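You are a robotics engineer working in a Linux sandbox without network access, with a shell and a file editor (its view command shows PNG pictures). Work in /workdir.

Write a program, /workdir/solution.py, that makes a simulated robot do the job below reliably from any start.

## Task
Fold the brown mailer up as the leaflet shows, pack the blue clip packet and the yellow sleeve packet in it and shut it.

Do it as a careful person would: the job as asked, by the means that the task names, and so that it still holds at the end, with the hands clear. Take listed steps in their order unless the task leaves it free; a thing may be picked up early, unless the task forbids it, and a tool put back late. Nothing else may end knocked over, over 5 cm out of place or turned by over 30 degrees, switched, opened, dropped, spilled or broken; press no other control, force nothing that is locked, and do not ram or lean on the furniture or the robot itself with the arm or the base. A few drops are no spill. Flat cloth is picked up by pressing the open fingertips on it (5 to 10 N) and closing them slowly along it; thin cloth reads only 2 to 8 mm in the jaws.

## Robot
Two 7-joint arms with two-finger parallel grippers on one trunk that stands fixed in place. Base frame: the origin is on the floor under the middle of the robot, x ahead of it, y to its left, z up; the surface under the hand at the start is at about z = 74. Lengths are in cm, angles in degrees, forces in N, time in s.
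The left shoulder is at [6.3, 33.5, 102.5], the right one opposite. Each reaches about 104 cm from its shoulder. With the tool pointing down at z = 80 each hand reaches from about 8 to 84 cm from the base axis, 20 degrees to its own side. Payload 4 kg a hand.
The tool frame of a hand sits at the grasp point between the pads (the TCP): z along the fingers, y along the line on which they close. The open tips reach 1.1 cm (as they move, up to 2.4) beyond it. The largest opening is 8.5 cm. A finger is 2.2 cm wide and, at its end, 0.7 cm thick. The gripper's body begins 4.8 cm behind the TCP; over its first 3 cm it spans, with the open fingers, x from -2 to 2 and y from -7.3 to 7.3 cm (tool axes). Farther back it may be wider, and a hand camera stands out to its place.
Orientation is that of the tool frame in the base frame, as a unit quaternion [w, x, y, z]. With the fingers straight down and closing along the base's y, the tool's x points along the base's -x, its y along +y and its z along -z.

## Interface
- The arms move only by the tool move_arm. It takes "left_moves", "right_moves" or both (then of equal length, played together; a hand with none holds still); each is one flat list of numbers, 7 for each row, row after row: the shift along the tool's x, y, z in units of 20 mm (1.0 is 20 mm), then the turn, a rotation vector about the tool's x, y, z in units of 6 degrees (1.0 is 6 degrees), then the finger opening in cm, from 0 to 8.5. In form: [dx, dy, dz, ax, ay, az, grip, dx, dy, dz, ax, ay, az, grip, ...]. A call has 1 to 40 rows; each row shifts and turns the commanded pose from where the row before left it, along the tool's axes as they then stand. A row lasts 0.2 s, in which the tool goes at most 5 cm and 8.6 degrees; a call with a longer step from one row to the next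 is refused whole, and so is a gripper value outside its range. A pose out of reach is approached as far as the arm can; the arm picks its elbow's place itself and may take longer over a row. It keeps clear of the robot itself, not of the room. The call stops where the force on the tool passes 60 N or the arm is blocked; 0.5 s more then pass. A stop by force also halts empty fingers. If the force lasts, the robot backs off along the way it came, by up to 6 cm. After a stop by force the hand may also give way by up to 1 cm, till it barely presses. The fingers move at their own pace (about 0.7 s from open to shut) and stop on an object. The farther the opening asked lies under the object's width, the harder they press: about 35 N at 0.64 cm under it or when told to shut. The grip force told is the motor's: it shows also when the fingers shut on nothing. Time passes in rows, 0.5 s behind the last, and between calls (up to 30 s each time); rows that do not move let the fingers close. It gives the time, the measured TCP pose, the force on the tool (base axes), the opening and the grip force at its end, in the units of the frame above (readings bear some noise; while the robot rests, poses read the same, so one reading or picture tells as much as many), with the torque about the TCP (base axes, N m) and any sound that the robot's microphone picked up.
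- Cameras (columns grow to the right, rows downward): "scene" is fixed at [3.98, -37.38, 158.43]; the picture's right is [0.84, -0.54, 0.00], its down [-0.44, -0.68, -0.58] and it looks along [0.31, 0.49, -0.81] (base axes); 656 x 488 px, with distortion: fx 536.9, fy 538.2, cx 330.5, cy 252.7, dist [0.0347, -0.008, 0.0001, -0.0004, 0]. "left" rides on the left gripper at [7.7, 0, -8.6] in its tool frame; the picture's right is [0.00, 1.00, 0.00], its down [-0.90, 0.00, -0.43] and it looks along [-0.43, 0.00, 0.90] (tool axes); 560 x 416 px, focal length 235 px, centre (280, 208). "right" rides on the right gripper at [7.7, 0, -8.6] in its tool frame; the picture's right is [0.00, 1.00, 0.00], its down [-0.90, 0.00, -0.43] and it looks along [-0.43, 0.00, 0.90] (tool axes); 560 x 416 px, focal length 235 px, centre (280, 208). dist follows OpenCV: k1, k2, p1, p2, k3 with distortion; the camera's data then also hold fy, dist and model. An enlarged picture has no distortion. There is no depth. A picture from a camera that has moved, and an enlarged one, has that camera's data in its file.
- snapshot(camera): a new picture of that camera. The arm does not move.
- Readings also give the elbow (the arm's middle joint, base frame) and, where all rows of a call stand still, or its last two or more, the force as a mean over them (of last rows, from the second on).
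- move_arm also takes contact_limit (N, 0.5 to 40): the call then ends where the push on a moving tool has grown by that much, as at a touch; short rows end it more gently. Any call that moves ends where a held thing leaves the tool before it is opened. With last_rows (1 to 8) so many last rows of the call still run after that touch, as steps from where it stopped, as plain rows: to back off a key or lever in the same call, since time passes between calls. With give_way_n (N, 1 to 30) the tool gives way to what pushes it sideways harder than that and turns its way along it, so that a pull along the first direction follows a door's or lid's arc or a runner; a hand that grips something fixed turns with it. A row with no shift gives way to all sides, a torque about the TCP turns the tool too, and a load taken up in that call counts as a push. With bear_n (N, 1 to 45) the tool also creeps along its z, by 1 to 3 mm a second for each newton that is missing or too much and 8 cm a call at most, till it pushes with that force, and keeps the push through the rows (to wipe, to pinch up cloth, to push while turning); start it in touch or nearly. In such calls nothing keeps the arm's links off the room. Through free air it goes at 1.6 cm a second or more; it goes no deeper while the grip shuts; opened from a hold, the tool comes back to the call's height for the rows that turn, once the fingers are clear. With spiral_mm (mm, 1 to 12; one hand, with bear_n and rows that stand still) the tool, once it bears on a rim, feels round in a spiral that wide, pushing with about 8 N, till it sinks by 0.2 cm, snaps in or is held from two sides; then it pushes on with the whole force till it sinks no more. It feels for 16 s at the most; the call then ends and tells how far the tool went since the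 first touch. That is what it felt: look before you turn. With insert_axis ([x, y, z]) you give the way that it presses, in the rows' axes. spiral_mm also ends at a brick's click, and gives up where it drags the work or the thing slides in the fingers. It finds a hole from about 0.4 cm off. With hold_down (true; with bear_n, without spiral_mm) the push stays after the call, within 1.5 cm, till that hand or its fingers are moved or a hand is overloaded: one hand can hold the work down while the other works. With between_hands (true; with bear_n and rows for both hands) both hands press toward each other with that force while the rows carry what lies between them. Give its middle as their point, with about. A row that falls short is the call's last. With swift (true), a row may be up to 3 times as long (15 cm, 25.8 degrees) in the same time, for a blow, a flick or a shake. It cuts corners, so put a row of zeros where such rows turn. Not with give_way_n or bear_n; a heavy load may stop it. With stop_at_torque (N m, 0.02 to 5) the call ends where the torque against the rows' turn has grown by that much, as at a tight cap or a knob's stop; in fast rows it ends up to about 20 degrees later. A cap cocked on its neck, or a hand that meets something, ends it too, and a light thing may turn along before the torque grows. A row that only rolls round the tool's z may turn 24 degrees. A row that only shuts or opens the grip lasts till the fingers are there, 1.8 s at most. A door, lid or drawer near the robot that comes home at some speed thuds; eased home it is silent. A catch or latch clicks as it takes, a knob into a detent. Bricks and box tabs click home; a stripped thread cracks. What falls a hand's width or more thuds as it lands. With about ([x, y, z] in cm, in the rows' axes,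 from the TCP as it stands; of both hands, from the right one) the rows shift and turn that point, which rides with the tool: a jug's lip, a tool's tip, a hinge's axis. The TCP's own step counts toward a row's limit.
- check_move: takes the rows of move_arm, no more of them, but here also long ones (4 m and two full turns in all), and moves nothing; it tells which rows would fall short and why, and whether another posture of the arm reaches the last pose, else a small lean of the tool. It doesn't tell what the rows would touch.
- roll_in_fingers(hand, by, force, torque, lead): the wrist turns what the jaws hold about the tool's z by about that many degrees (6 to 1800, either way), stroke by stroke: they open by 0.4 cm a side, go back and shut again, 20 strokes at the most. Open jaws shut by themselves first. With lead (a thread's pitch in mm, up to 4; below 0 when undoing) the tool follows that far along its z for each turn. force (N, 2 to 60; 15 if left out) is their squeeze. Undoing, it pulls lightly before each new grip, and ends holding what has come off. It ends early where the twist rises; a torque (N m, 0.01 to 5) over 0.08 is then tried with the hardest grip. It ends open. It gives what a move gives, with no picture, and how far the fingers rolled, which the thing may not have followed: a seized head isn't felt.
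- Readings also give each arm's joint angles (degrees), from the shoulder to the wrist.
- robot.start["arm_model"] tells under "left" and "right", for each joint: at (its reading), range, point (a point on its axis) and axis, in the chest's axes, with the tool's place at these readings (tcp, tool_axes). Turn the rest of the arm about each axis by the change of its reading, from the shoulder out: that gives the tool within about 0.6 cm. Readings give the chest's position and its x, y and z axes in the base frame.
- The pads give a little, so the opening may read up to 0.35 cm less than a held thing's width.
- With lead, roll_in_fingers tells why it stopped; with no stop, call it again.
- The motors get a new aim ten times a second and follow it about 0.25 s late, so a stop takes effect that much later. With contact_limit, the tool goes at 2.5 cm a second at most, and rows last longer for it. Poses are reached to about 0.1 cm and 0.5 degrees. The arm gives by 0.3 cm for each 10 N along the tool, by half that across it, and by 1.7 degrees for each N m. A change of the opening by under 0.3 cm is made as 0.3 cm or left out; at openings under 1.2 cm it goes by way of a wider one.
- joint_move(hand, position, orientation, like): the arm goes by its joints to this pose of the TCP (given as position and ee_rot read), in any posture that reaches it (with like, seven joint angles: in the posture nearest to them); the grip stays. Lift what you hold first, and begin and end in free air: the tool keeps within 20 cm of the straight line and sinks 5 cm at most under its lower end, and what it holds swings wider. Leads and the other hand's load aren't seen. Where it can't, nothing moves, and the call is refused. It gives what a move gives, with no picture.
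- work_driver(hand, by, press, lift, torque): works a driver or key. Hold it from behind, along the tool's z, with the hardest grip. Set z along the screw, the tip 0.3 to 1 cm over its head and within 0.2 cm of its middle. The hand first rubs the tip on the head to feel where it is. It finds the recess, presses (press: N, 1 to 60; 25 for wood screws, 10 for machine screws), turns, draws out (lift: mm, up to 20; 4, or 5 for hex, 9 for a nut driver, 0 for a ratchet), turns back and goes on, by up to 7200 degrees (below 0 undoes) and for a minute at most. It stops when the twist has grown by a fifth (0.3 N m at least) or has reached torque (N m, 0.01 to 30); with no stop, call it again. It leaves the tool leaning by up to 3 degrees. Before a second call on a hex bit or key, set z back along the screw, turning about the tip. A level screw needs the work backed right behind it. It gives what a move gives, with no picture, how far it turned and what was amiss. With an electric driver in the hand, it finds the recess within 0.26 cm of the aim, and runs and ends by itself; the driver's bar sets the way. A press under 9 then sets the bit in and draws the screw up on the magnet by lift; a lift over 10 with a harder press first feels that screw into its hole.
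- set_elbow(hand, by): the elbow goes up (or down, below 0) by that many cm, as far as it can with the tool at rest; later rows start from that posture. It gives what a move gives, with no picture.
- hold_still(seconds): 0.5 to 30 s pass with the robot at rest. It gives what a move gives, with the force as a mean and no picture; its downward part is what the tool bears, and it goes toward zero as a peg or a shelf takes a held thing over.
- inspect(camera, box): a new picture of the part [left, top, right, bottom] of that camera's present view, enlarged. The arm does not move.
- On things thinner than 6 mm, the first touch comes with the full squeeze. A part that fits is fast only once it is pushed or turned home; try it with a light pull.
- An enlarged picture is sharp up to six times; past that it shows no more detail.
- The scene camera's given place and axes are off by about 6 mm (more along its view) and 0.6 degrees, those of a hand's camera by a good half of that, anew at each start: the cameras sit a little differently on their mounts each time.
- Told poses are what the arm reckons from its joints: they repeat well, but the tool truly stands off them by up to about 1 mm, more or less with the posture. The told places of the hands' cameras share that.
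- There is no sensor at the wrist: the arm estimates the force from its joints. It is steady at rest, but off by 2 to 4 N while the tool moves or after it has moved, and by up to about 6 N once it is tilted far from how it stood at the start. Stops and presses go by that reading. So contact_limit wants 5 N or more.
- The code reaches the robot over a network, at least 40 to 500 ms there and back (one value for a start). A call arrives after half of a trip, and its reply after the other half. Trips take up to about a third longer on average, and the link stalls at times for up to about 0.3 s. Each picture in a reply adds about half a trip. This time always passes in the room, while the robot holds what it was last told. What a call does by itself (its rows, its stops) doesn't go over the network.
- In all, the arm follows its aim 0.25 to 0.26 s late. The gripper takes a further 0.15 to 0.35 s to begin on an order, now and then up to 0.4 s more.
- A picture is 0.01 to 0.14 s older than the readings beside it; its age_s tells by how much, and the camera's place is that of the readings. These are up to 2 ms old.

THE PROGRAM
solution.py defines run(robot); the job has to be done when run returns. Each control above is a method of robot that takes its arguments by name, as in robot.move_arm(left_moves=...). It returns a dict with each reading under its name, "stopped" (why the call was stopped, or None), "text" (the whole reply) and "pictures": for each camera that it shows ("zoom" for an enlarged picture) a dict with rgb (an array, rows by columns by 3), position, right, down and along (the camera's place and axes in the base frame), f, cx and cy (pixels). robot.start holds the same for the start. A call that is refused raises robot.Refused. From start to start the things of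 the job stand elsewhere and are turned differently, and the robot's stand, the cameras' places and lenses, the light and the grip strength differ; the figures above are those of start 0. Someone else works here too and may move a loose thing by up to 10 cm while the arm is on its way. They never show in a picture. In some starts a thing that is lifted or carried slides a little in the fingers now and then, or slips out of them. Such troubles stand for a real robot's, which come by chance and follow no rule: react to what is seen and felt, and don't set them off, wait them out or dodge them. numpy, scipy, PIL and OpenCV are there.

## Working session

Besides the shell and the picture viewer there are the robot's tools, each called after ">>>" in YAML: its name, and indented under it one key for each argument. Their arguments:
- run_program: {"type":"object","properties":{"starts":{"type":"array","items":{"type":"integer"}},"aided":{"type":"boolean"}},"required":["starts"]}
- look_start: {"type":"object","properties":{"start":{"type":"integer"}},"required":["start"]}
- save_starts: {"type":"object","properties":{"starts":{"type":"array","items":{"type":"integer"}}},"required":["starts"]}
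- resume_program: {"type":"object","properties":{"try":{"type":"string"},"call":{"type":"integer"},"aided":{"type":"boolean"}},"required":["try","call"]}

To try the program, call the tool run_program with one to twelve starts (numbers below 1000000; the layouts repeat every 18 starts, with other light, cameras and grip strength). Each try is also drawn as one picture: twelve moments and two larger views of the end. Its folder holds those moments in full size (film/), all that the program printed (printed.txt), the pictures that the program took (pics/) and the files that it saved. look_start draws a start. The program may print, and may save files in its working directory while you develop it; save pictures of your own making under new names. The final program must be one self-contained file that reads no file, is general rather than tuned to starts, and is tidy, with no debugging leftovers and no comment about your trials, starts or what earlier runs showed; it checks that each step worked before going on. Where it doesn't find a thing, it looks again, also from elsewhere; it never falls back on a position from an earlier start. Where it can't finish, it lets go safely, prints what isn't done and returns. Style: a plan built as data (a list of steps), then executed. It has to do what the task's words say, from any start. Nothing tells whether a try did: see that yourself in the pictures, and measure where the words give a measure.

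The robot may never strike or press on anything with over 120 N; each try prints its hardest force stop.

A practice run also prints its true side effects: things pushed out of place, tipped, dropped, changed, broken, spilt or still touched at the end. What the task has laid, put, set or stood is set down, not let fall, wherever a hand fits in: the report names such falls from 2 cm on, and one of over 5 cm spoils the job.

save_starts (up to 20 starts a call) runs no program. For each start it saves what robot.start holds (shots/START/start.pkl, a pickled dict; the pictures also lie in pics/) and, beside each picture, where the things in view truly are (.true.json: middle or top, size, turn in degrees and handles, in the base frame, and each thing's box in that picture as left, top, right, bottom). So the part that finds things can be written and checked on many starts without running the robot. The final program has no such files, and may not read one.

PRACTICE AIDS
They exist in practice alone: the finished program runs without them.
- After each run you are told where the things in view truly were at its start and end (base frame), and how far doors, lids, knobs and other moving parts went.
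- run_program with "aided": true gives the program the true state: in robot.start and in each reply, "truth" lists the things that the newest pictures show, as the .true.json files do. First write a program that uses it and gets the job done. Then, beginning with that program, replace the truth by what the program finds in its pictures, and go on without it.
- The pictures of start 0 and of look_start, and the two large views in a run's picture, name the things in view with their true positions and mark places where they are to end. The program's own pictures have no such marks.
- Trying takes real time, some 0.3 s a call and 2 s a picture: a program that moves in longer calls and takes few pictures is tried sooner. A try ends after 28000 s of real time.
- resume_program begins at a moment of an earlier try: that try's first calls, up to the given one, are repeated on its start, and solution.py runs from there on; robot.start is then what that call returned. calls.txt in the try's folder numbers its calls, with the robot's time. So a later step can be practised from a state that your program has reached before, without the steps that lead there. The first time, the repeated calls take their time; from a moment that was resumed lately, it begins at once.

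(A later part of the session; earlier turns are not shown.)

```bash
cd /workdir && cat dev/overlay.py build.py dev/sum.sh dev/mont.py; cat dev/off.py dev/kin.py
```

```text
# ===== development overlay =====
import pickle, base64, json
np.set_printoptions(precision=2, suppress=True, linewidth=170)
TN={'front':'front wall','back':'back wall','lid':'lid','flap':'tuck flap'}
for _s in SIDES:
    for _a,_b in (('front ear','front ear'),('back ear','back ear'),('wing','lid wing'),('outer','outer wall'),('top','wall top'),('inner','inner wall')): TN[f'{_s} {_a}']=f'{_s} {_b}'
def _ab(n): return n[:2].upper() if ' ' not in n else ''.join(w[0] for w in n.split())
def _f(v,n=1): return '('+','.join(f'{x:.{n}f}' for x in v)+')'
class DEV: n=0; T={}; seen={}; log=None; job=None; step=''; shots=[]; k=0
def _truth(r):
    t=r.get('truth') if hasattr(r,'get') else None
    if t:
        DEV.seen={x['name']:x for x in (t['things'] if isinstance(t,dict) else t)}; DEV.T.update(DEV.seen)
def _angles(T): return {c:T['brown mailer '+n]['now'] for c,n in TN.items() if 'brown mailer '+n in T}
def _astr(a): return ' '.join(f'{_ab(c)}={v:.0f}' for c,v in a.items() if abs(v)>=1.5)
def _frame(T,angles):
    A=[];B=[]; F=folded(angles)
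    for c in CREASES:
        n='brown mailer '+TN[c]
        if n in T and (c in('front','back') or 'outer' in c or (c in ('lid','flap') and abs(angles['back'])<2) or (c[-3:] in('top','ner') and abs(angles[c.split()[0]+' outer'])<2)):
            R,t=F[PANELS[c].parent]; A.append((R@[*PANELS[c].hinge,.14]+t)[:2]); B.append(T[n]['pivot'][:2])
    m=T.get('brown mailer')
    if m: A.append([0,0]); B.append(m['centre'][:2])
    if not A: return None
    A=np.array(A,float);B=np.array(B,float); a=A-A.mean(0); b=B-B.mean(0)
    ys=[np.degrees(np.arctan2(T[n]['axis'][1]*s,T[n]['axis'][0]*s)) for n,s in(('brown mailer left outer wall',1),('brown mailer right outer wall',-1)) if n in T]
    ys+=[np.degrees(np.arctan2(-T[n]['axis'][0]*s,T[n]['axis'][1]*s)) for n,s in(('brown mailer front wall',1),('brown mailer back wall',-1)) if n in T]
    w=(a*a).sum(); y0=np.mean(ys) if ys else wrapped(m['yaw']+90,180) if m else 0
    yaw=np.degrees(np.arctan2((a[:,0]*b[:,1]-a[:,1]*b[:,0]).sum()+100*sin(y0),(a*b).sum()+100*cos(y0)))
    o=B.mean(0)-rot(Z,yaw)[:2,:2]@A.mean(0); return Frame(o[0],o[1],yaw)
_PIV={'wing':15.88,'front ear':-8.15,'back ear':8.15}
def _complete(T,belief):
    "true pose and angles; creases that are not listed are inferred from the pivots of what hangs on them"
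    from scipy.optimize import least_squares
    A=dict(belief); A.update(_angles(T)); known=set(_angles(T)); f=_frame(T,A)
    if f is None: return None,A,known
    anc=set()
    for c in known:
        while PANELS[c].parent!='base': c=PANELS[c].parent; anc.add(c)
    free=[c for c in anc-known if c in('front','back','lid') or 'outer' in c]
    def res(x):
        B=dict(A); B.update(zip(free,x[3:])); F=folded(B); fr=Frame(*x[:3]); r=[]
        for c in known:
            R,t=F[PANELS[c].parent]; h=np.array([*PANELS[c].hinge,.14]); h[0]=_PIV.get(c.split(' ',1)[-1],h[0]); e=T['brown mailer '+TN[c]]
            r+=list(fr.to_base(R@h+t)-e['pivot'])+list(5*(fr.axes@R@PANELS[c].axis-e['axis']))
        if 'brown mailer' in T: r+=list(x[:2]-T['brown mailer']['centre'][:2])
        return np.r_[r,(x[3:]-[A[c] for c in free])*1e-4]
    r=least_squares(res,[f.x,f.y,f.yaw]+[A[c] for c in free]); A.update(zip(free,r.x[3:])); return Frame(*r.x[:3]),A,known|set(free)
_call=Link.call
def _logged(self,control,**k):
    DEV.n+=1; r=_call(self,control,**k); _truth(r); job=DEV.job; m=job.mailer
    o=f"{DEV.n} {control[:4]} t{self.readings['time']:.0f}"
    for h in job.hands.values():
        if h.name+'_moves' in k or k.get('hand')==h.name:
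            p=m.pose_from_base(h.measured()); o+=f" {h.name[0]}{len(k.get(h.name+'_moves',[]))//7} {_f(p.tip,2)} F{_f(m.axes.T@h.reading('force'),0)} w{h.reading('grip_width'):.1f}/{h.reading('grip_force'):.0f} q{_f(h.reading('joint angles')[3::2]+h.reading('joint angles')[6:],0)} s{h.elbow_swing:.0f}"
    if control=='move_arm' and DEV.seen:
        t=DEV.seen.get('brown mailer')
        if t: o+=f" M{_f(m.from_base(np.array(t['centre']))[:2])}y{wrapped(t['yaw']+90-m.yaw,180):.0f}"+(f"t{t['tilt']}" if t['tilt'] else '')
        o+=' '+_astr(_angles(DEV.seen))
    odd=[l for l in r.get('text','').split('\n') if l and not l.startswith(('time','left_','right_','chest','left joints','right joints','stops so far'))]
    if control not in('snapshot','inspect'): o+=(' STOP '+r['stopped'][:110] if r.get('stopped') else ' NOTE '+' / '.join(odd)[:200] if odd else '')
    DEV.log.write(o+'\n'); DEV.log.flush()
    for name,pic in (r.get('pictures') or {}).items():
        DEV.shots.append(dict(n=DEV.n,cam=k.get('camera'),pic={a:b for a,b in pic.items() if a!='rgb'},truth=DEV.seen,step=DEV.step,
            hands={s:(lambda p:(p.tip,p.axes,p.grip))(h.measured()) for s,h in job.hands.items()},belief=(m.x,m.y,m.yaw,dict(m.angles))))
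        cv2.imwrite(f'shot_{DEV.n:03d}.png',pic['rgb'][...,::-1])
    return r
Link.call=_logged
class TrueEyes:
    def __init__(s,link,hands,mailer): s.link,s.hands,s.mailer=link,hands,mailer; s.mounts={}
    def adopt(s,T):
        f,A,_=_complete(T,s.mailer.angles); s.mailer.angles.update(A)
        if f: s.mailer.put_at(f)
    def search(s): s.adopt(DEV.T)
    def track(s,hands,creases=()):
        T={}
        for h in hands: s.link.call('snapshot',camera=h.name); T.update(DEV.seen)
        s.adopt(T)
    def packet(s,c):
        t=DEV.T['blue clip packet' if c=='blue' else 'yellow sleeve packet']; return Frame(*t['centre'][:2],t['yaw'],t['foot_top_z'][0])
    def survey_board(s):
        h=s.hands['right']; b=DEV.T['spares work board']['centre']
        h.go(viewpoint(np.array([b[0]-6,b[1]-3,TABLE+32]),np.array([b[0],b[1],TABLE]),-X),frame=BASE,wait=1); s.link.call('snapshot',camera='right')
        t=DEV.T['spares work board']; return Frame(*t['centre'][:2],t['yaw']),{c:s.packet(c) for c in PACKETS}
    def find_packet(s,c,h,near): s.link.call('snapshot',camera=h.name); return s.packet(c)
    def calibrate(s,rest):
        for side,views in (('left',(((7,14,32),(7,2,0),Y),((9,4,33),(7,0,0),-Y))),('right',(((3,-6,32),(7,0,0),Y),((8,-14,32),(8,0,0),X)))):
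            h=s.hands[side]
            for eye,t,c in views:
                h.go(viewpoint(np.array(eye,float),t,c),wait=1); s.link.call('snapshot',camera=side)
                if side=='left': rest(h)
            if side=='right': h.go(viewpoint(np.array((3,-10,32.)),(7,0,0),Y)); rest(h)
if CONFIG.get('truth'): Eyes=TrueEyes
def _state(job,i):
    m=job.mailer; fr=lambda f:f and (f.x,f.y,f.yaw,f.z)
    return dict(i=i,n=DEV.n,m=(m.x,m.y,m.yaw,dict(m.angles)),site=(job.site.near,job.site.far,fr(job.site.board)),packets={c:fr(p) for c,p in job.packets.items()},ach=set(job.achieved),
        grips={s:h.target.grip for s,h in job.hands.items()},T=DEV.T,eyes={k:v for k,v in vars(job.eyes).items() if k in('mounts','tints')})
def _restore(job,s):
    m=job.mailer; m.x,m.y,m.yaw,m.angles=s['m']; job.site.near,job.site.far,b=s['site']; job.site.board=b and Frame(*b)
    job.packets={c:Frame(*p) for c,p in s['packets'].items()}; job.achieved=s['ach']; DEV.T=s['T']; DEV.n=s['n']; vars(job.eyes).update(s['eyes'])
    return s['i']
_carry=carry_out; _plan=build_plan; _Job=Job
def Job(robot):
    DEV.log=open('log.txt','w'); job=DEV.job=_Job(robot); DEV.i=0
    if CONFIG.get('state'): DEV.i=_restore(job,pickle.loads(base64.b64decode(CONFIG['state'])))
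    _truth(robot.start); return job
def build_plan(): return _plan()[DEV.i:CONFIG.get('until')]
def carry_out(job,step):
    pickle.dump(_state(job,DEV.i),open(f'state_{DEV.i:02d}.pkl','wb')); DEV.step=step.name; DEV.log.write(f'## {DEV.i} {step.name} @{DEV.n}\n'); n0=DEV.n; tries=[0]
    def act(j): tries[0]+=1; DEV.log.write(f'# try {tries[0]} at {_f([j.mailer.x,j.mailer.y,j.mailer.yaw])} {_astr(j.mailer.angles)}\n'); step.act(j)
    try: ok=_carry(job,step._replace(act=act,tries=min(step.tries,CONFIG.get('tries',9))))
    finally: pickle.dump(DEV.shots,open('shots.pkl','wb'))
    m=job.mailer; DEV.log.write(f"= {DEV.i} {step.name} @{n0} x{tries[0]} {'ok' if ok else 'FAILED'} t{job.link.readings['time']:.0f} {_f([m.x,m.y,m.yaw])} {_astr(m.angles)}\n"); DEV.log.flush(); DEV.i+=1
    if ok: pickle.dump(_state(job,DEV.i),open(f'state_{DEV.i:02d}.pkl','wb'))
    return ok
#!/usr/bin/env python3
# build.py final | [truth] [until=N] [tries=N] [from=RUN:STEP]
import sys,glob,base64,pickle,py_compile
src=''.join(open(f).read() for f in sorted(glob.glob('/workdir/src/*.py')))
if sys.argv[1:]!=['final']:
    C={}; extra=''
    for a in sys.argv[1:]:
        k,_,v=a.partition('=')
        if k=='from':
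            r,i=v.split(':'); d=glob.glob(f'/workdir/runs/{int(r):03d}_*')[0]; raw=open(f'{d}/state_{int(i):02d}.pkl','rb').read()
            C['state']=base64.b64encode(raw).decode(); print('resume',d.split('/')[-1],'call',pickle.loads(raw)['n'])
        elif k=='exp': extra=open(v).read()
        else: C[k]=int(v) if v else True
    src+=f'\nCONFIG={C!r}\n'+open('/workdir/dev/overlay.py').read()+extra
open('/workdir/solution.py','w').write(src); py_compile.compile('/workdir/solution.py',doraise=True)
#!/bin/bash
# sum.sh first-run-number : step results, stops and notes
for d in /workdir/runs/*; do n=$(basename $d); if [ $((10#${n%%_*})) -ge $1 ] && [ $((10#${n%%_*})) -le ${2:-999} ]; then echo "--- $n"; grep "^=\|STOP\|NOTE" $d/log.txt | grep -v " x0 \|^= [013] .* x1 ok" | sed 's/ F(.*\(STOP\|NOTE\)/ \1/; s/out of reach, approached as far as the arm can//' | cut -c1-${W:-190}; fi; done
#!/usr/bin/env python3
# mont.py run [pattern] [cols] [width] -> tmp/m.png
import sys,glob,cv2,numpy as np,os
run=sys.argv[1]
if run=='last': run=sorted(glob.glob('/workdir/runs/*'),key=os.path.getmtime)[-1]
elif not os.path.isdir(run): run=glob.glob(f'/workdir/runs/{int(run):03d}_*')[0]
pat=sys.argv[2] if len(sys.argv)>2 else '*'
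cols=int(sys.argv[3]) if len(sys.argv)>3 else 3
W=int(sys.argv[4]) if len(sys.argv)>4 else 500
fs=[]
for p in pat.split(','):
    fs+=[f for f in sorted(glob.glob(f'{run}/{p}.png' if '/' in p else f'{run}/pics/{p}.png')) if not os.path.basename(f).startswith('000') or p.startswith('000')]
H=int(W*0.745); ims=[]
for f in fs:
    im=cv2.imread(f); im=cv2.resize(im,(W,H),interpolation=cv2.INTER_AREA)
    g=im.mean()
    if g<95: im=np.clip(im*(95/g),0,255).astype(np.uint8)
    cv2.putText(im,os.path.basename(f)[:-4],(4,16),0,0.55,(0,255,255),1,cv2.LINE_AA); ims.append(im)
cols=min(cols,len(ims))
while len(ims)%cols: ims.append(np.zeros_like(ims[0]))
cv2.imwrite('/workdir/tmp/m.png',np.vstack([np.hstack(ims[i:i+cols]) for i in range(0,len(ims),cols)]))
print(run,len(fs))
# offline helpers: gripper shape, clearances, drawing, IK
import os,sys
_d='/workdir/dev'
exec(open(_d+'/base.py').read()); exec(open(_d+'/model.py').read())
from scipy.spatial import ConvexHull
from scipy.optimize import least_squares, minimize
def prism(yz,x): return np.array([(a,y,z) for y,z in yz for a in (-x,x)])
def cyl(r,z0,z1): return np.array([(r*cs(a),r*sn(a),z) for a in range(0,360,30) for z in (z0,z1)])
def gparts(g):
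    e=reach(g); h=g/2; o={}; k=6+1.3*g/8.5
    for s,n in((1,'+'),(-1,'-')):
        m=np.array([1,s,1])
        o['pad'+n]=prism([(h,e),(h+.7,e),(h+.7,e-3.75),(h,e-3.75)],1.1)*m
        o['fol'+n]=prism([(h+.1,e-3.75),(h+1.0,e-3.2),(h+3,e-4.7),(h+3,e-5.7),(h+.1,e-5.2)],1.35)*m
        o['spr'+n]=prism([(h+.15,e-4.1),(h+1.3,e-4.1),(1.9,-8.3),(.7,-8.3)],1.95)*m
        o['knu'+n]=prism([(h+2,e-5),(h+3,e-5),(k,-6.5-g/4),(k,-8.5-g/4),(3,-9.5)],1.35)*m
    o['palm']=np.vstack([prism([(3,-6.6),(-3,-6.6)],1.9),cyl(3.9,-8.5,-14)]); o['wrist']=cyl(4.6,-14,-34)
    o['cam']=np.array([(x,y,z) for x in(6.2,9.4) for y in(-1.7,1.7) for z in(-8,-12)]); o['vis']=np.array([(x,y,z) for x in(3,8) for y in(-4.5,4.5) for z in(-14,-18)])
    return o
def hand(p): return {n:v@p.R.T+p.p for n,v in gparts(p.g).items()}
def card(angles,R0=np.eye(3),t0=np.zeros(3)):
    o={}
    for n,(R,t) in placed(angles).items():
        o[n]=(np.array([(u,v,z) for u,v in PANELS[n][3] for z in(0,.28)])@R.T+t)@R0.T+t0
    return o
_D=np.random.RandomState(0).randn(600,3); _D/=np.linalg.norm(_D,axis=1)[:,None]
def sep(A,B):
    "signed distance of two convex point sets"
    s=(A@_D.T).min(0)-(B@_D.T).max(0)
    if s.max()>4: return s.max()
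    H=ConvexHull((A[:,None]-B[None]).reshape(-1,3)); d=H.equations[:,3].max()
    return max(d,s.max())
def clear(A,B,lim=1.0):
    o=[(sep(a,b),n,m) for n,a in A.items() for m,b in B.items()]
    return ' '.join(f'{n}/{m}:{d:.1f}' for d,n,m in sorted(o)[:5] if d<lim)
def low(A): return min((a[:,2].min(),n) for n,a in A.items())
def draw(groups,az,el,c=(0,0,6),s=9,W=420,H=340,txt=''):
    d=np.array([cs(el)*cs(az),cs(el)*sn(az),sn(el)]); r=np.array([-sn(az),cs(az),0]); up=np.cross(d,r)
    im=np.full((H,W,3),225,np.uint8); zb=np.full((H,W),-1e9); yy,xx=np.mgrid[:H,:W]
    for G,col in groups:
        for A in G.values():
            Hh=ConvexHull(A); Q=np.c_[W/2+s*(A-c)@r,H/2-s*(A-c)@up]
            for f,eq in zip(Hh.simplices,Hh.equations):
                n=eq[:3]
                if n@d<1e-3: continue
                m=np.zeros((H,W),np.uint8); cv2.fillConvexPoly(m,np.int32(Q[f]*16),1,8,4); m=m>0
                z=-(eq[3]+n@c+(xx[m]-W/2)/s*(n@r)-(yy[m]-H/2)/s*(n@up))/(n@d); z=np.minimum(z,((A[f]-c)@d).max())
                k=z>zb[m]; m[m]=k; zb[m]=z[k]; im[m]=np.array(col)*(.6+.4*n@unit([-.4,.3,.85]))
    cv2.putText(im,txt,(4,14),0,.45,(0,0,200)); return im
CARD,LC,RC=(90,150,200),(220,140,90),(110,200,110)
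_S=pickle.load(open(_d+'/../shots/10/start.pkl','rb'))
def fk(h,q):
    m=_S['arm_model'][h]; R=np.eye(3); t=np.zeros(3); pts=[]
    for i in range(7):
        p=np.array(m['point'][i]); F=rot(m['axis'][i],q[i]-m['at'][i]); pts.append(R@p+t); t=t+R@(p-F@p); R=R@F
    c=np.array(_S['chest position'])
    return R@m['tcp']+t+c,R@np.array(m['tool_axes']).T,np.array(pts)+c
STD={'left':[-25,25,-55,85,20,80,-30],'right':[-10,30,-46,80,22,78,142]}
def ik(h,p,q0):
    lim=np.array(_S['arm_model'][h]['range'])+[3,-3]; q0=np.clip(q0,lim[:,0]+.1,lim[:,1]-.1)
    def f(q):
        a,R,_=fk(h,q); return np.r_[a-p.p,np.degrees(Rot.from_matrix(R@p.R.T).as_rotvec())/3,(q-q0)*.002]
    r=least_squares(f,q0,bounds=lim.T,max_nfev=40); return r.x,np.linalg.norm(r.fun[:6])
def pose(t,back,cam,g=0,q=(0,0,0)):
    R=aim(np.array(back,float),np.array(cam,float)); return tipat(np.array(t,float)-R@np.array(q,float),R,g)
def scene(tag,ang,L=None,R=None,tilt=0,views=((90,5),(200,35)),c=(0,0,7),s=9):
    R0=rot(Y,-tilt); h=np.array([-5.16,0,0]); C=card(ang,R0,h-R0@h); G=[(C,CARD)]; print(tag)
    for p,col,n in((L,LC,'L'),(R,RC,'R')):
        if p is not None:
            A=hand(p); G.append((A,col)); print('  ',n,clear(A,C),'| low %.1f %s'%low(A))
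    if L is not None and R is not None: print('   LR',clear(hand(L),hand(R),4))
    return [draw(G,az,el,c=np.array(c),s=s,txt=tag) for az,el in views]
def sheet(ims,cols=4):
    while len(ims)%cols: ims.append(ims[0]*0)
    cv2.imwrite('/workdir/tmp/m.png',np.vstack([np.hstack(ims[i:i+cols]) for i in range(0,len(ims),cols)]))
def track(h,poses,O=(36,22),yaw=12,q=None):
    q=np.array(STD[h],float) if q is None else np.array(q,float); a,R,_=fk(h,q); cur=P(a,R,0); M=rot(Z,yaw)
    for p in poses:
        p=P(np.array([*O,74])+M@p.p,M@p.R,p.g); worst=0
        for k in np.linspace(0,1,9)[1:]:
            q,e=ik(h,between(cur,p,k),q); worst=max(worst,e)
        cur=p; j=fk(h,q)[2]; print('  ',h,q.round(0),'err %.1f/%.1f'%(e,worst),'elbow',j[3].round(0),'wrist',j[5].round(0))
import sys,pickle; sys.path.insert(0,'/workdir')
import glob; exec(''.join(open(f).read() for f in sorted(glob.glob('/workdir/src/*.py'))))
from scipy.optimize import least_squares
np.set_printoptions(precision=1,suppress=True,linewidth=160)
S=pickle.load(open('/workdir/shots/10/start.pkl','rb'))
def fk(h,q):
    m=S['arm_model'][h]; R=np.eye(3); t=np.zeros(3); pts=[]
    for i in range(7):
        p=np.array(m['point'][i]); F=rot(unit(m['axis'][i]),q[i]-m['at'][i]); pts.append(R@p+t); t=t+R@(p-F@p); R=R@F
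    c=np.array(S['chest position']); return R@m['tcp']+t+c,R@np.array(m['tool_axes']).T,np.array(pts)+c
def swivel(h,j):
    a=unit(j[5]-j[1]); e=j[3]-j[1]; up=unit(Z-a*a[2]); return SIDES[h]*np.degrees(np.arctan2(e@np.cross(up,a),e@up))
def ik(h,p,q0,sw=None):
    lim=np.array(S['arm_model'][h]['range'])+[1,-1]; q0=np.clip(q0,lim[:,0]+.1,lim[:,1]-.1)
    def f(q):
        a,R,j=fk(h,q); return np.r_[a-p.tcp,turn_between(R,p.axes)/3,(q-q0)*.002,0 if sw is None else (swivel(h,j)-sw)*.1]
    r=least_squares(f,q0,bounds=lim.T,max_nfev=60); return r.x,np.linalg.norm(r.fun[:6])
def follow(h,q,poses,tag=''):
    a,R,_=fk(h,q); cur=Pose(a+R[:,2]*overhang(0),R)
    for p in poses:
        for k in np.linspace(0,1,13)[1:]: q,e=ik(h,cur.toward(p,k),q)
        cur=p; j=fk(h,q)[2]; print('   ',tag,q.round(0),'e%.1f'%e,'sw %.0f'%swivel(h,j),'elbow',j[3])
    return q
if __name__=='__main__':
    m=Frame(39.5,18.3,9.5)
    for h,s in SIDES.items():
        print(h,'start',S[h+'_joint angles'],swivel(h,fk(h,S[h+'_joint angles'])[2]),'like',swivel(h,fk(h,ELBOW_OUT[h])[2]))
        look=m.pose_to_base(viewpoint((5*s-1,23*s,36),(3,0,5),s*X))
        pin_=m.pose_to_base(Pose((2.9,0,.3),aim(lean(0,6),X)) if s>0 else Pose((-12,0,1),aim(Z,-X)))
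        for sw in (None,0,25,50):
            q,e=ik(h,look,np.array(ELBOW_OUT[h],float),sw); j=fk(h,q)[2]; print(sw,q.round(0),'sw %.0f'%swivel(h,j),j[3],j[5]); follow(h,q,[pin_])
```

```bash
cd /workdir && nproc && free -g | head -2 && dev/sum.sh 58 && awk '/^## 5/,/^## 6/' runs/058_start11/log.txt | cut -c1-200 | head -70
```

```text
2
               total        used        free      shared  buff/cache   available
Mem:               3           0           3           0           0           3
--- 058_start11
= 2 lay the blank straight @11 x1 ok t33 (48.4,25.2,11.7) 
46 move t88 r15 (-2.97,-0.39,3.15) STOP stopped in row 5 (right hand): the held thing left the tool; the commanded pose is now the measured one
= 4 raise the front wall @33 x1 ok t99 (48.6,25.3,11.5) FR=89 lfe=-37 rfe=-37
112 move t248 l25 (12.18,17.16,16.63) NOTE left hand : row 25 (row 25: joint 6 at its end (1 is at the shoulder); short by 0.6 cm and 0.0 degrees)
= 5 raise the back wall @54 x3 FAILED t258 (49.9,26.1,8.6) FR=83 LI=-30 lfe=-36 rfe=-36
--- 058_start17
14 move t27 r16 (3.94,-18.00,0.25) STOP stopped in row 7 (right hand): the held thing left the tool; the commanded pose is now the measured one
23 move t45 r8 (3.48,-20.13,0.27) STOP stopped in row 7 (right hand): the held thing left the tool; the commanded pose is now the measured one
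= 2 lay the blank straight @11 x2 ok t52 (34.6,12.7,-0.2) 
57 move t107 r15 (-2.60,-0.24,2.85) STOP stopped in row 4 (right hand): the held thing left the tool; the commanded pose is now the measured one
= 4 raise the front wall @44 x1 ok t119 (35.0,12.6,0.1) FR=88 lfe=-37 rfe=-37
82 move t164 r2 (-2.21,0.11,0.81) STOP stopped in row 2 (right hand): the held thing left the tool; the commanded pose is now the measured one
= 5 raise the back wall @65 x1 ok t168 (35.2,12.1,-6.4) FR=79 BA=87 LI=-33 lfe=-35 lbe=-37 lw=14 rfe=-37 rbe=-37
= 6 make room for the sides @87 x1 ok t186 (43.1,17.8,5.9) FR=88 BA=83 LI=-34 lfe=-35 lbe=-37 lw=14 rfe=-36 rbe=-37
= 7 fold the left ears in @95 x1 ok t231 (43.2,17.9,5.8) FR=79 BA=80 LI=-34 lfe=97 lbe=97 lw=14 rfe=-35 rbe=-36
= 8 fold the right ears in @113 x1 ok t276 (43.2,17.9,5.7) FR=77 BA=71 LI=-34 lfe=97 lbe=97 lw=14 rfe=97 rbe=93
143 move t303 l2 (-0.14,15.36,1.15) STOP stopped in row 2 (left hand): the held thing left the tool; the commanded pose is now the measured one
= 9 set the walls upright @131 x1 ok t309 (43.1,18.1,5.5) FR=77 BA=80 LI=-35 lfe=97 lbe=97 lw=14 rfe=97 rbe=93
168 move t346 l3 (0.08,7.67,1.47) STOP stopped in row 3 (left hand): the held thing left the tool; the commanded pose is now the measured one
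171 move t350 l2 (0.00,8.41,1.31) STOP stopped in row 2 (left hand): the held thing left the tool; the commanded pose is now the measured one
204 move t409 l3 (0.33,8.13,2.96) STOP stopped in row 3 (left hand): the held thing left the tool; the commanded pose is now the measured one
209 move t422 l4 (0.23,8.95,2.38) STOP stopped in row 1 (left hand): the held thing left the tool; the commanded pose is now the measured one
211 move t426 l4 (0.19,8.53,2.51) STOP stopped in row 1 (left hand): the held thing left the tool; the commanded pose is now the measured one
238 move t476 l3 (0.08,8.24,5.83) STOP stopped in row 3 (left hand): the held thing left the tool; the commanded pose is now the measured one
248 move t503 l4 (0.19,8.75,2.40) STOP stopped in row 1 (left hand): the held thing left the tool; the commanded pose is now the measured one
= 10 roll the left side in @149 x3 FAILED t519 (43.6,18.5,6.7) FR=88 BA=87 LI=-35 lfe=97 lbe=97 lw=14 lo=39 lt=50 li=62 rfe=96 rbe=93
--- 058_start4
41 move t82 r15 (-2.65,-0.18,2.97) STOP stopped in row 4 (right hand): the held thing left the tool; the commanded pose is now the measured one
= 4 raise the front wall @28 x1 ok t96 (41.0,23.2,36.4) FR=90 lfe=-38 rfe=-38
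111 move t251 r4 (-1.32,-0.08,5.55) STOP stopped in row 3 (right hand): the held thing left the tool; the commanded pose is now the measured one
= 5 raise the back wall @49 x3 ok t255 (43.0,24.1,27.8) FR=80 BA=87 LI=-34 lfe=-37 lbe=-39 lw=13 rfe=-37 rbe=-39
= 6 make room for the sides @115 x1 ok t272 (42.2,24.0,5.9) FR=89 BA=83 LI=-35 lfe=-37 lbe=-39 lw=13 rfe=-37 rbe=-39
= 7 fold the left ears in @123 x1 ok t319 (42.3,24.0,5.7) FR=79 BA=80 LI=-35 lfe=97 lbe=98 lw=13 rfe=-37 rbe=-39
= 8 fold the right ears in @141 x1 ok t368 (42.3,24.0,5.8) FR=78 BA=75 LI=-35 lfe=97 lbe=98 lw=13 rfe=96 rbe=95
= 9 set the walls upright @159 x1 ok t400 (42.2,24.0,5.2) FR=90 BA=89 LI=-35 lfe=96 lbe=98 lw=13 rfe=96 rbe=95
201 move t453 l1 (-0.03,8.32,6.54) NOTE heard: click
= 10 roll the left side in @175 x1 ok t470 (42.5,24.1,5.3) FR=90 BA=89 LI=-35 lfe=89 lbe=90 lw=12 lo=90 lt=94 li=85 rfe=96 rbe=93
237 move t526 r6 (0.11,-8.24,6.08) NOTE heard: click
= 11 roll the right side in @210 x1 ok t536 (42.7,24.2,5.1) FR=90 BA=89 LI=-36 lfe=89 lbe=89 lw=12 lo=90 lt=94 li=85 rfe=90 rbe=89 ro=90 rt=94 ri=86
= 13 fold the left wing @244 x1 ok t572 (42.7,24.2,5.1) FR=90 BA=90 LI=-38 lfe=89 lbe=89 lw=100 lo=90 lt=94 li=85 rfe=90 rbe=89 ro=90 rt=93 ri=86
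267 move t600 l2 (-0.01,9.50,6.63) STOP stopped in row 2 (left hand): the held thing left the tool; the commanded pose is now the measured one
= 14 fold the flap @256 x1 ok t606 (42.8,24.2,5.2) FR=90 BA=91 LI=-37 FL=53 lfe=90 lbe=90 lw=100 lo=90 lt=94 li=85 rfe=90 rbe=89 ro=90 rt=93 ri=87
282 move t640 l2 (0.06,9.39,6.42) STOP stopped in row 2 (left hand): the held thing left the tool; the commanded pose is now the measured one
298 move t682 l2 (0.05,9.43,6.51) STOP stopped in row 2 (left hand): the held thing left the tool; the commanded pose is now the measured one
= 15 fold the right wing @272 x2 ok t688 (43.0,24.2,4.1) FR=90 BA=91 LI=-12 FL=49 lfe=90 lbe=90 lw=100 lo=90 lt=94 li=85 rfe=90 rbe=89 rw=99 ro=90 rt=92 ri=87
311 move t706 r3 (0.63,0.46,2.42) STOP stopped in row 3 (right hand): the force on the tool changed by as much as was asked; the commanded pose now l
= 16 pack the blue packet @303 x1 ok t712 (42.3,33.2,18.5) FR=90 BA=90 LI=-11 FL=49 lfe=90 lbe=90 lw=100 lo=90 lt=94 li=85 rfe=90 rbe=89 rw=99 ro=89 rt=94 ri=87
322 move t727 r25 (-0.34,-3.99,8.20) NOTE right hand : row 24 (row 24: joint 4 at its end (1 is at the shoulder); short by 2.0 cm and 0.0 degrees)
325 move t732 r7 (-0.47,-4.19,11.15) NOTE right hand : row 2 (row 2: joint 4 at its end (1 is at the shoulder); short by 1.1 cm and 0.0 degrees)
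330 move t741 r15 (-2.87,-9.06,13.84) NOTE right hand : row 14 (row 14: joint 4 at its end (1 is at the shoulder); short by 1.5 cm and 0.0 degrees)
335 move t749 r10 (-0.68,-10.22,8.29) NOTE right hand : row 6 (row 6: joint 4 at its end (1 is at the shoulder); short by 1.7 cm and 0.0 degrees)
338 move t753 r7 (-0.91,-10.37,11.20) NOTE right hand : row 2 (row 2: joint 4 at its end (1 is at the shoulder); short by 1.1 cm and 0.0 degrees)
341 move t756 r3 (-1.82,-9.68,12.00) NOTE right hand : row 1 (row 1: joint 4 at its end (1 is at the shoulder); short by 1.1 cm and 2.0 degrees)
344 move t760 r6 (-2.01,-9.75,14.19) NOTE right hand : row 2 (row 2: joint 4 at its end (1 is at the shoulder); short by 2.0 cm and 0.0 degrees)
= 17 pack the yellow packet @316 x3 FAILED t760 (41.6,37.3,29.3) FR=90 BA=90 LI=-13 FL=49 lfe=90 lbe=90 lw=100 lo=90 lt=94 li=85 rfe=90 rbe=90 rw=97 ro=90 rt=94 ri=86
349 move t764 r6 (-2.20,-9.92,16.03) NOTE right hand : row 2 (row 2: joint 4 at its end (1 is at the shoulder); short by 2.1 cm and 0.0 degrees)
--- 058_start7
15 move t30 r2 (-0.16,-18.12,6.53) STOP stopped in row 2 (right hand): the held thing left the tool; the commanded pose is now the measured one
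= 2 lay the blank straight @11 x3 FAILED t64 (58.7,18.2,15.0) 
## 5 raise the back wall @54
# try 1 at (48.6,25.3,11.5) FR=89 lfe=-37 rfe=-37
55 move t103 r10 (-2.31,0.04,1.00) F(-0,-1,0) w8.5/0 q(55,58,112) s24 M(-0.0,0.0)y-0 FR=87 lfe=-37 rfe=-37
56 move t104 r3 (-2.19,0.19,0.52) F(-4,-5,17) w8.6/1 q(54,58,111) s24 M(0.1,0.1)y-0 FR=86 lfe=-37 rfe=-37
57 snap t104
58 move t109 l14 (16.84,14.71,1.41) F(-2,-1,0) w0.0/31 q(76,60,49) s37 M(0.1,0.1)y-0 FR=86 lfe=-37 rfe=-37
59 move t111 l4 (16.77,14.54,-0.03) F(-3,2,10) w0.0/31 q(77,59,47) s37 M(0.1,0.1)y-0 FR=86 lfe=-37 rfe=-37
60 move t113 l10 (16.88,13.24,0.45) F(1,9,-0) w0.0/31 q(40,93,62) s43 M(0.2,-0.1)y-1 FR=85 lfe=-37 lw=7 rfe=-37
61 move t115 l5 (17.45,13.20,0.44) F(-0,9,-2) w0.0/31 q(37,97,83) s42 M(0.2,-0.1)y-1 FR=85 lfe=-37 lw=6 rfe=-37
62 move t118 l10 (17.33,12.24,0.79) F(1,4,-1) w0.0/32 q(73,58,91) s58 M(0.3,-0.1)y-2 FR=85 lfe=-37 lw=23 rfe=-37
63 move t119 l4 (17.03,10.38,1.16) F(-3,1,0) w0.0/31 q(69,61,91) s65 M(0.3,-0.1)y-2 FR=85 lfe=-37 lw=40 rfe=-37
64 move t122 l10 (17.09,6.56,1.39) F(-3,6,1) w0.0/31 q(63,66,100) s77 M(0.3,-0.1)y-2 FR=85 lfe=-37 lw=115 rfe=-37
65 move t125 l11 (11.06,5.82,8.82) F(1,-0,0) w0.0/31 q(45,101,154) s85 M(0.3,-0.1)y-2 FR=85 lfe=-37 lw=60 rfe=-37
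66 move t130 l23 (4.34,3.20,7.54) F(-0,-1,1) w0.0/31 q(73,78,-6) s29 M(0.3,-0.1)y-1 FR=84 lfe=-37 lw=60 rfe=-37
67 move t132 l7 (1.74,1.03,2.72) F(-0,-0,1) w0.0/31 q(80,68,-7) s30 M(0.3,-0.1)y-1 FR=84 lfe=-37 lw=60 rfe=-37
68 move t139 l29 (0.95,1.03,0.67) F(4,2,35) w0.0/31 q(83,64,-6) s30 M(0.3,-0.1)y-1 FR=84 lfe=-37 lw=60 rfe=-37
69 move t144 l26 (12.37,17.84,16.68) F(-1,-1,-1) w0.0/32 q(33,113,5) s29 M(0.3,0.0)y-1 FR=84 lfe=-37 rfe=-37
70 move t147 l6 (-2.09,16.33,25.67) F(-2,-0,1) w8.5/0 q(105,63,26) s24 M(0.3,0.0)y-1 FR=84 lfe=-37 rfe=-37
71 move t148 r2 (-2.02,0.08,0.53) F(2,0,6) w8.6/1 q(54,57,111) s24 M(0.3,0.0)y-1 FR=84 lfe=-37 rfe=-37
72 move t149 r4 (-1.07,-0.05,10.83) F(-2,0,-1) w8.5/0 q(47,70,118) s25 M(0.4,-0.0)y-1 FR=84 lfe=-37 rfe=-37
73 move t151 r7 (2.28,-17.36,26.16) F(-1,-0,-1) w8.5/0 q(71,55,150) s46 M(0.4,-0.0)y-1 FR=84 lfe=-37 rfe=-37
74 snap t151
75 snap t151
# try 2 at (49.1,25.5,10.2) FR=84 LI=-30 lfe=-37 rfe=-37
76 move t155 r10 (-2.42,-0.06,0.81) F(1,-0,1) w8.5/0 q(53,58,112) s23 M(0.0,-0.0)y-0 FR=84 lfe=-37 rfe=-37
77 move t156 r3 (-2.41,0.05,0.48) F(-5,-6,19) w8.6/1 q(53,58,111) s23 M(0.0,-0.0)y-0 FR=84 lfe=-37 rfe=-37
78 snap t156
79 move t160 l14 (16.72,14.52,1.56) F(1,-0,-1) w0.0/33 q(75,59,53) s32 M(0.1,0.1)y-0 FR=84 lfe=-37 lw=60 rfe=-37
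80 move t161 l4 (16.90,14.67,-0.03) F(-5,1,12) w0.0/33 q(76,57,53) s32 M(0.1,0.1)y-0 FR=84 lfe=-37 lw=60 rfe=-37
81 move t164 l10 (16.87,12.39,0.38) F(-1,-1,1) w0.0/33 q(37,93,66) s38 M(0.1,0.2)y-0 FR=84 lfe=-37 lw=60 rfe=-37
82 move t166 l5 (17.43,12.49,0.42) F(1,-1,-0) w0.0/33 q(33,97,87) s37 M(0.1,0.2)y-0 FR=84 lfe=-37 lw=60 rfe=-37
83 move t168 l10 (17.32,12.04,0.84) F(1,-0,-1) w0.0/33 q(70,59,97) s53 M(0.1,0.2)y-0 FR=84 lfe=-37 lw=60 rfe=-37
84 move t170 l4 (17.16,10.43,1.13) F(-0,-1,-0) w0.0/33 q(66,62,96) s59 M(0.1,0.2)y-0 FR=84 lfe=-37 lw=60 rfe=-37
85 move t172 l10 (17.42,7.00,1.43) F(2,9,-0) w0.0/31 q(60,68,105) s70 M(0.3,0.1)y-1 FR=84 lfe=-37 lw=116 rfe=-37
86 move t175 l11 (11.14,5.89,8.80) F(1,1,1) w0.0/33 q(41,102,157) s80 M(0.3,0.1)y-1 FR=84 lfe=-37 lw=65 rfe=-37
87 move t180 l23 (4.49,3.35,7.40) F(-0,0,-0) w0.0/33 q(70,80,-2) s24 M(0.3,0.1)y-1 FR=84 lfe=-37 lw=65 rfe=-37
88 move t183 l7 (1.79,1.11,2.72) F(1,-2,-0) w0.0/33 q(78,70,-2) s25 M(0.3,0.1)y-1 FR=84 lfe=-36 lw=65 rfe=-36
89 move t189 l29 (1.20,1.14,0.63) F(3,3,35) w0.0/33 q(81,65,-1) s25 M(0.4,0.1)y-1 FR=83 lfe=-36 lw=65 rfe=-36
90 move t195 l25 (12.37,17.77,16.66) F(1,-1,0) w0.0/33 q(27,116,7) s25 M(0.4,0.2)y-1 FR=83 lfe=-36 rfe=-36
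91 move t197 l6 (-2.28,16.39,25.64) F(-1,0,-1) w8.5/0 q(104,66,32) s19 M(0.4,0.2)y-1 FR=83 lfe=-36 rfe=-36
92 join t200 l0 (-2.15,16.32,25.62) F(-1,-1,0) w8.5/0 q(103,60,4) s47
93 move t201 r2 (-2.14,0.12,0.52) F(3,1,7) w8.6/1 q(53,58,111) s23 M(0.3,0.1)y-1 FR=83 lfe=-36 rfe=-36
94 move t202 r4 (-1.27,0.07,10.84) F(1,0,0) w8.5/0 q(45,70,118) s25 M(0.4,0.2)y-1 FR=83 lfe=-36 rfe=-36
95 move t204 r7 (2.20,-17.32,26.22) F(-0,-0,-0) w8.5/0 q(72,55,149) s45 M(0.4,0.2)y-1 FR=83 lfe=-36 rfe=-36
96 snap t204
97 snap t204
# try 3 at (49.5,25.8,9.3) FR=83 LI=-30 lfe=-36 rfe=-36
98 move t208 r10 (-2.22,0.08,0.94) F(0,-1,0) w8.5/0 q(50,60,112) s23 M(-0.0,-0.0)y-0 FR=83 lfe=-36 rfe=-36
99 move t209 r3 (-2.21,0.16,0.52) F(-5,-6,19) w8.6/1 q(50,59,112) s23 M(-0.0,-0.0)y-0 FR=83 lfe=-36 rfe=-36
100 snap t209
101 move t213 l14 (16.76,14.78,1.44) F(1,-2,0) w0.0/33 q(73,68,45) s50 M(-0.0,0.1)y-0 FR=83 lfe=-36 lw=64 rfe=-36
102 move t214 l4 (16.83,14.77,-0.05) F(-3,1,9) w0.0/33 q(73,66,45) s49 M(-0.0,0.1)y-0 FR=83 lfe=-36 lw=64 rfe=-36
103 move t217 l10 (16.81,12.51,0.50) F(-0,-2,-1) w0.0/33 q(33,99,64) s55 M(0.1,0.1)y-0 FR=83 lfe=-36 lw=64 rfe=-36
104 move t219 l5 (17.35,12.52,0.50) F(-1,0,-1) w0.0/33 q(29,102,85) s53 M(0.1,0.1)y-0 FR=83 lfe=-36 lw=64 rfe=-36
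105 move t221 l10 (17.39,12.04,0.90) F(-2,-2,0) w0.0/33 q(68,66,88) s69 M(0.1,0.1)y-0 FR=83 lfe=-36 lw=64 rfe=-36
106 move t223 l4 (17.09,10.48,1.18) F(-1,0,2) w0.0/33 q(63,68,87) s75 M(0.1,0.1)y-0 FR=83 lfe=-36 lw=64 rfe=-36
107 move t226 l10 (17.38,6.99,1.43) F(-0,9,2) w0.0/31 q(56,73,96) s86 M(0.2,0.0)y-1 FR=83 lfe=-36 lw=116 rfe=-36
108 move t229 l11 (11.11,5.91,8.89) F(1,1,-1) w0.0/33 q(36,107,153) s94 M(0.3,0.0)y-1 FR=83 lfe=-36 lw=66 rfe=-36
109 move t234 l23 (4.43,3.27,7.50) F(-0,1,0) w0.0/33 q(68,82,-12) s40 M(0.3,0.0)y-1 FR=83 lfe=-36 lw=66 rfe=-36
110 move t236 l7 (1.82,1.12,2.76) F(0,0,1) w0.0/32 q(76,72,-12) s39 M(0.3,0.1)y-1 FR=83 lfe=-36 lw=66 rfe=-36
111 move t243 l29 (1.14,1.13,0.67) F(3,3,36) w0.0/33 q(79,68,-11) s39 M(0.3,0.1)y-1 FR=83 lfe=-36 lw=66 rfe=-36
112 move t248 l25 (12.18,17.16,16.63) F(-0,1,-1) w0.0/33 q(25,118,8) s23 M(0.3,0.1)y-1 FR=83 lfe=-36 rfe=-36 NOTE left hand out of reach, approached as far as the arm can: row 25 (row 25: joint 6 at i
113 move t251 l6 (-2.22,16.36,25.52) F(-1,-1,0) w8.5/0 q(102,68,34) s17 M(0.3,0.1)y-1 FR=83 lfe=-36 rfe=-36
114 join t253 l0 (-2.18,16.37,25.64) F(-2,-3,-1) w8.5/0 q(101,61,4) s47
115 move t254 r2 (-2.02,0.18,0.50) F(3,-0,8) w8.6/1 q(50,59,112) s23 M(0.3,0.1)y-0 FR=83 lfe=-36 rfe=-36
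116 move t256 r4 (-1.13,0.08,10.82) F(0,-0,-1) w8.5/0 q(42,71,118) s24 M(0.4,0.2)y-0 FR=83 lfe=-36 rfe=-36
117 move t258 r7 (2.23,-17.38,26.18) F(1,0,0) w8.5/0 q(72,53,149) s44 M(0.4,0.2)y-0 FR=83 lfe=-36 rfe=-36
118 snap t258
119 snap t258
= 5 raise the back wall @54 x3 FAILED t258 (49.9,26.1,8.6) FR=83 LI=-30 lfe=-36 rfe=-36
```

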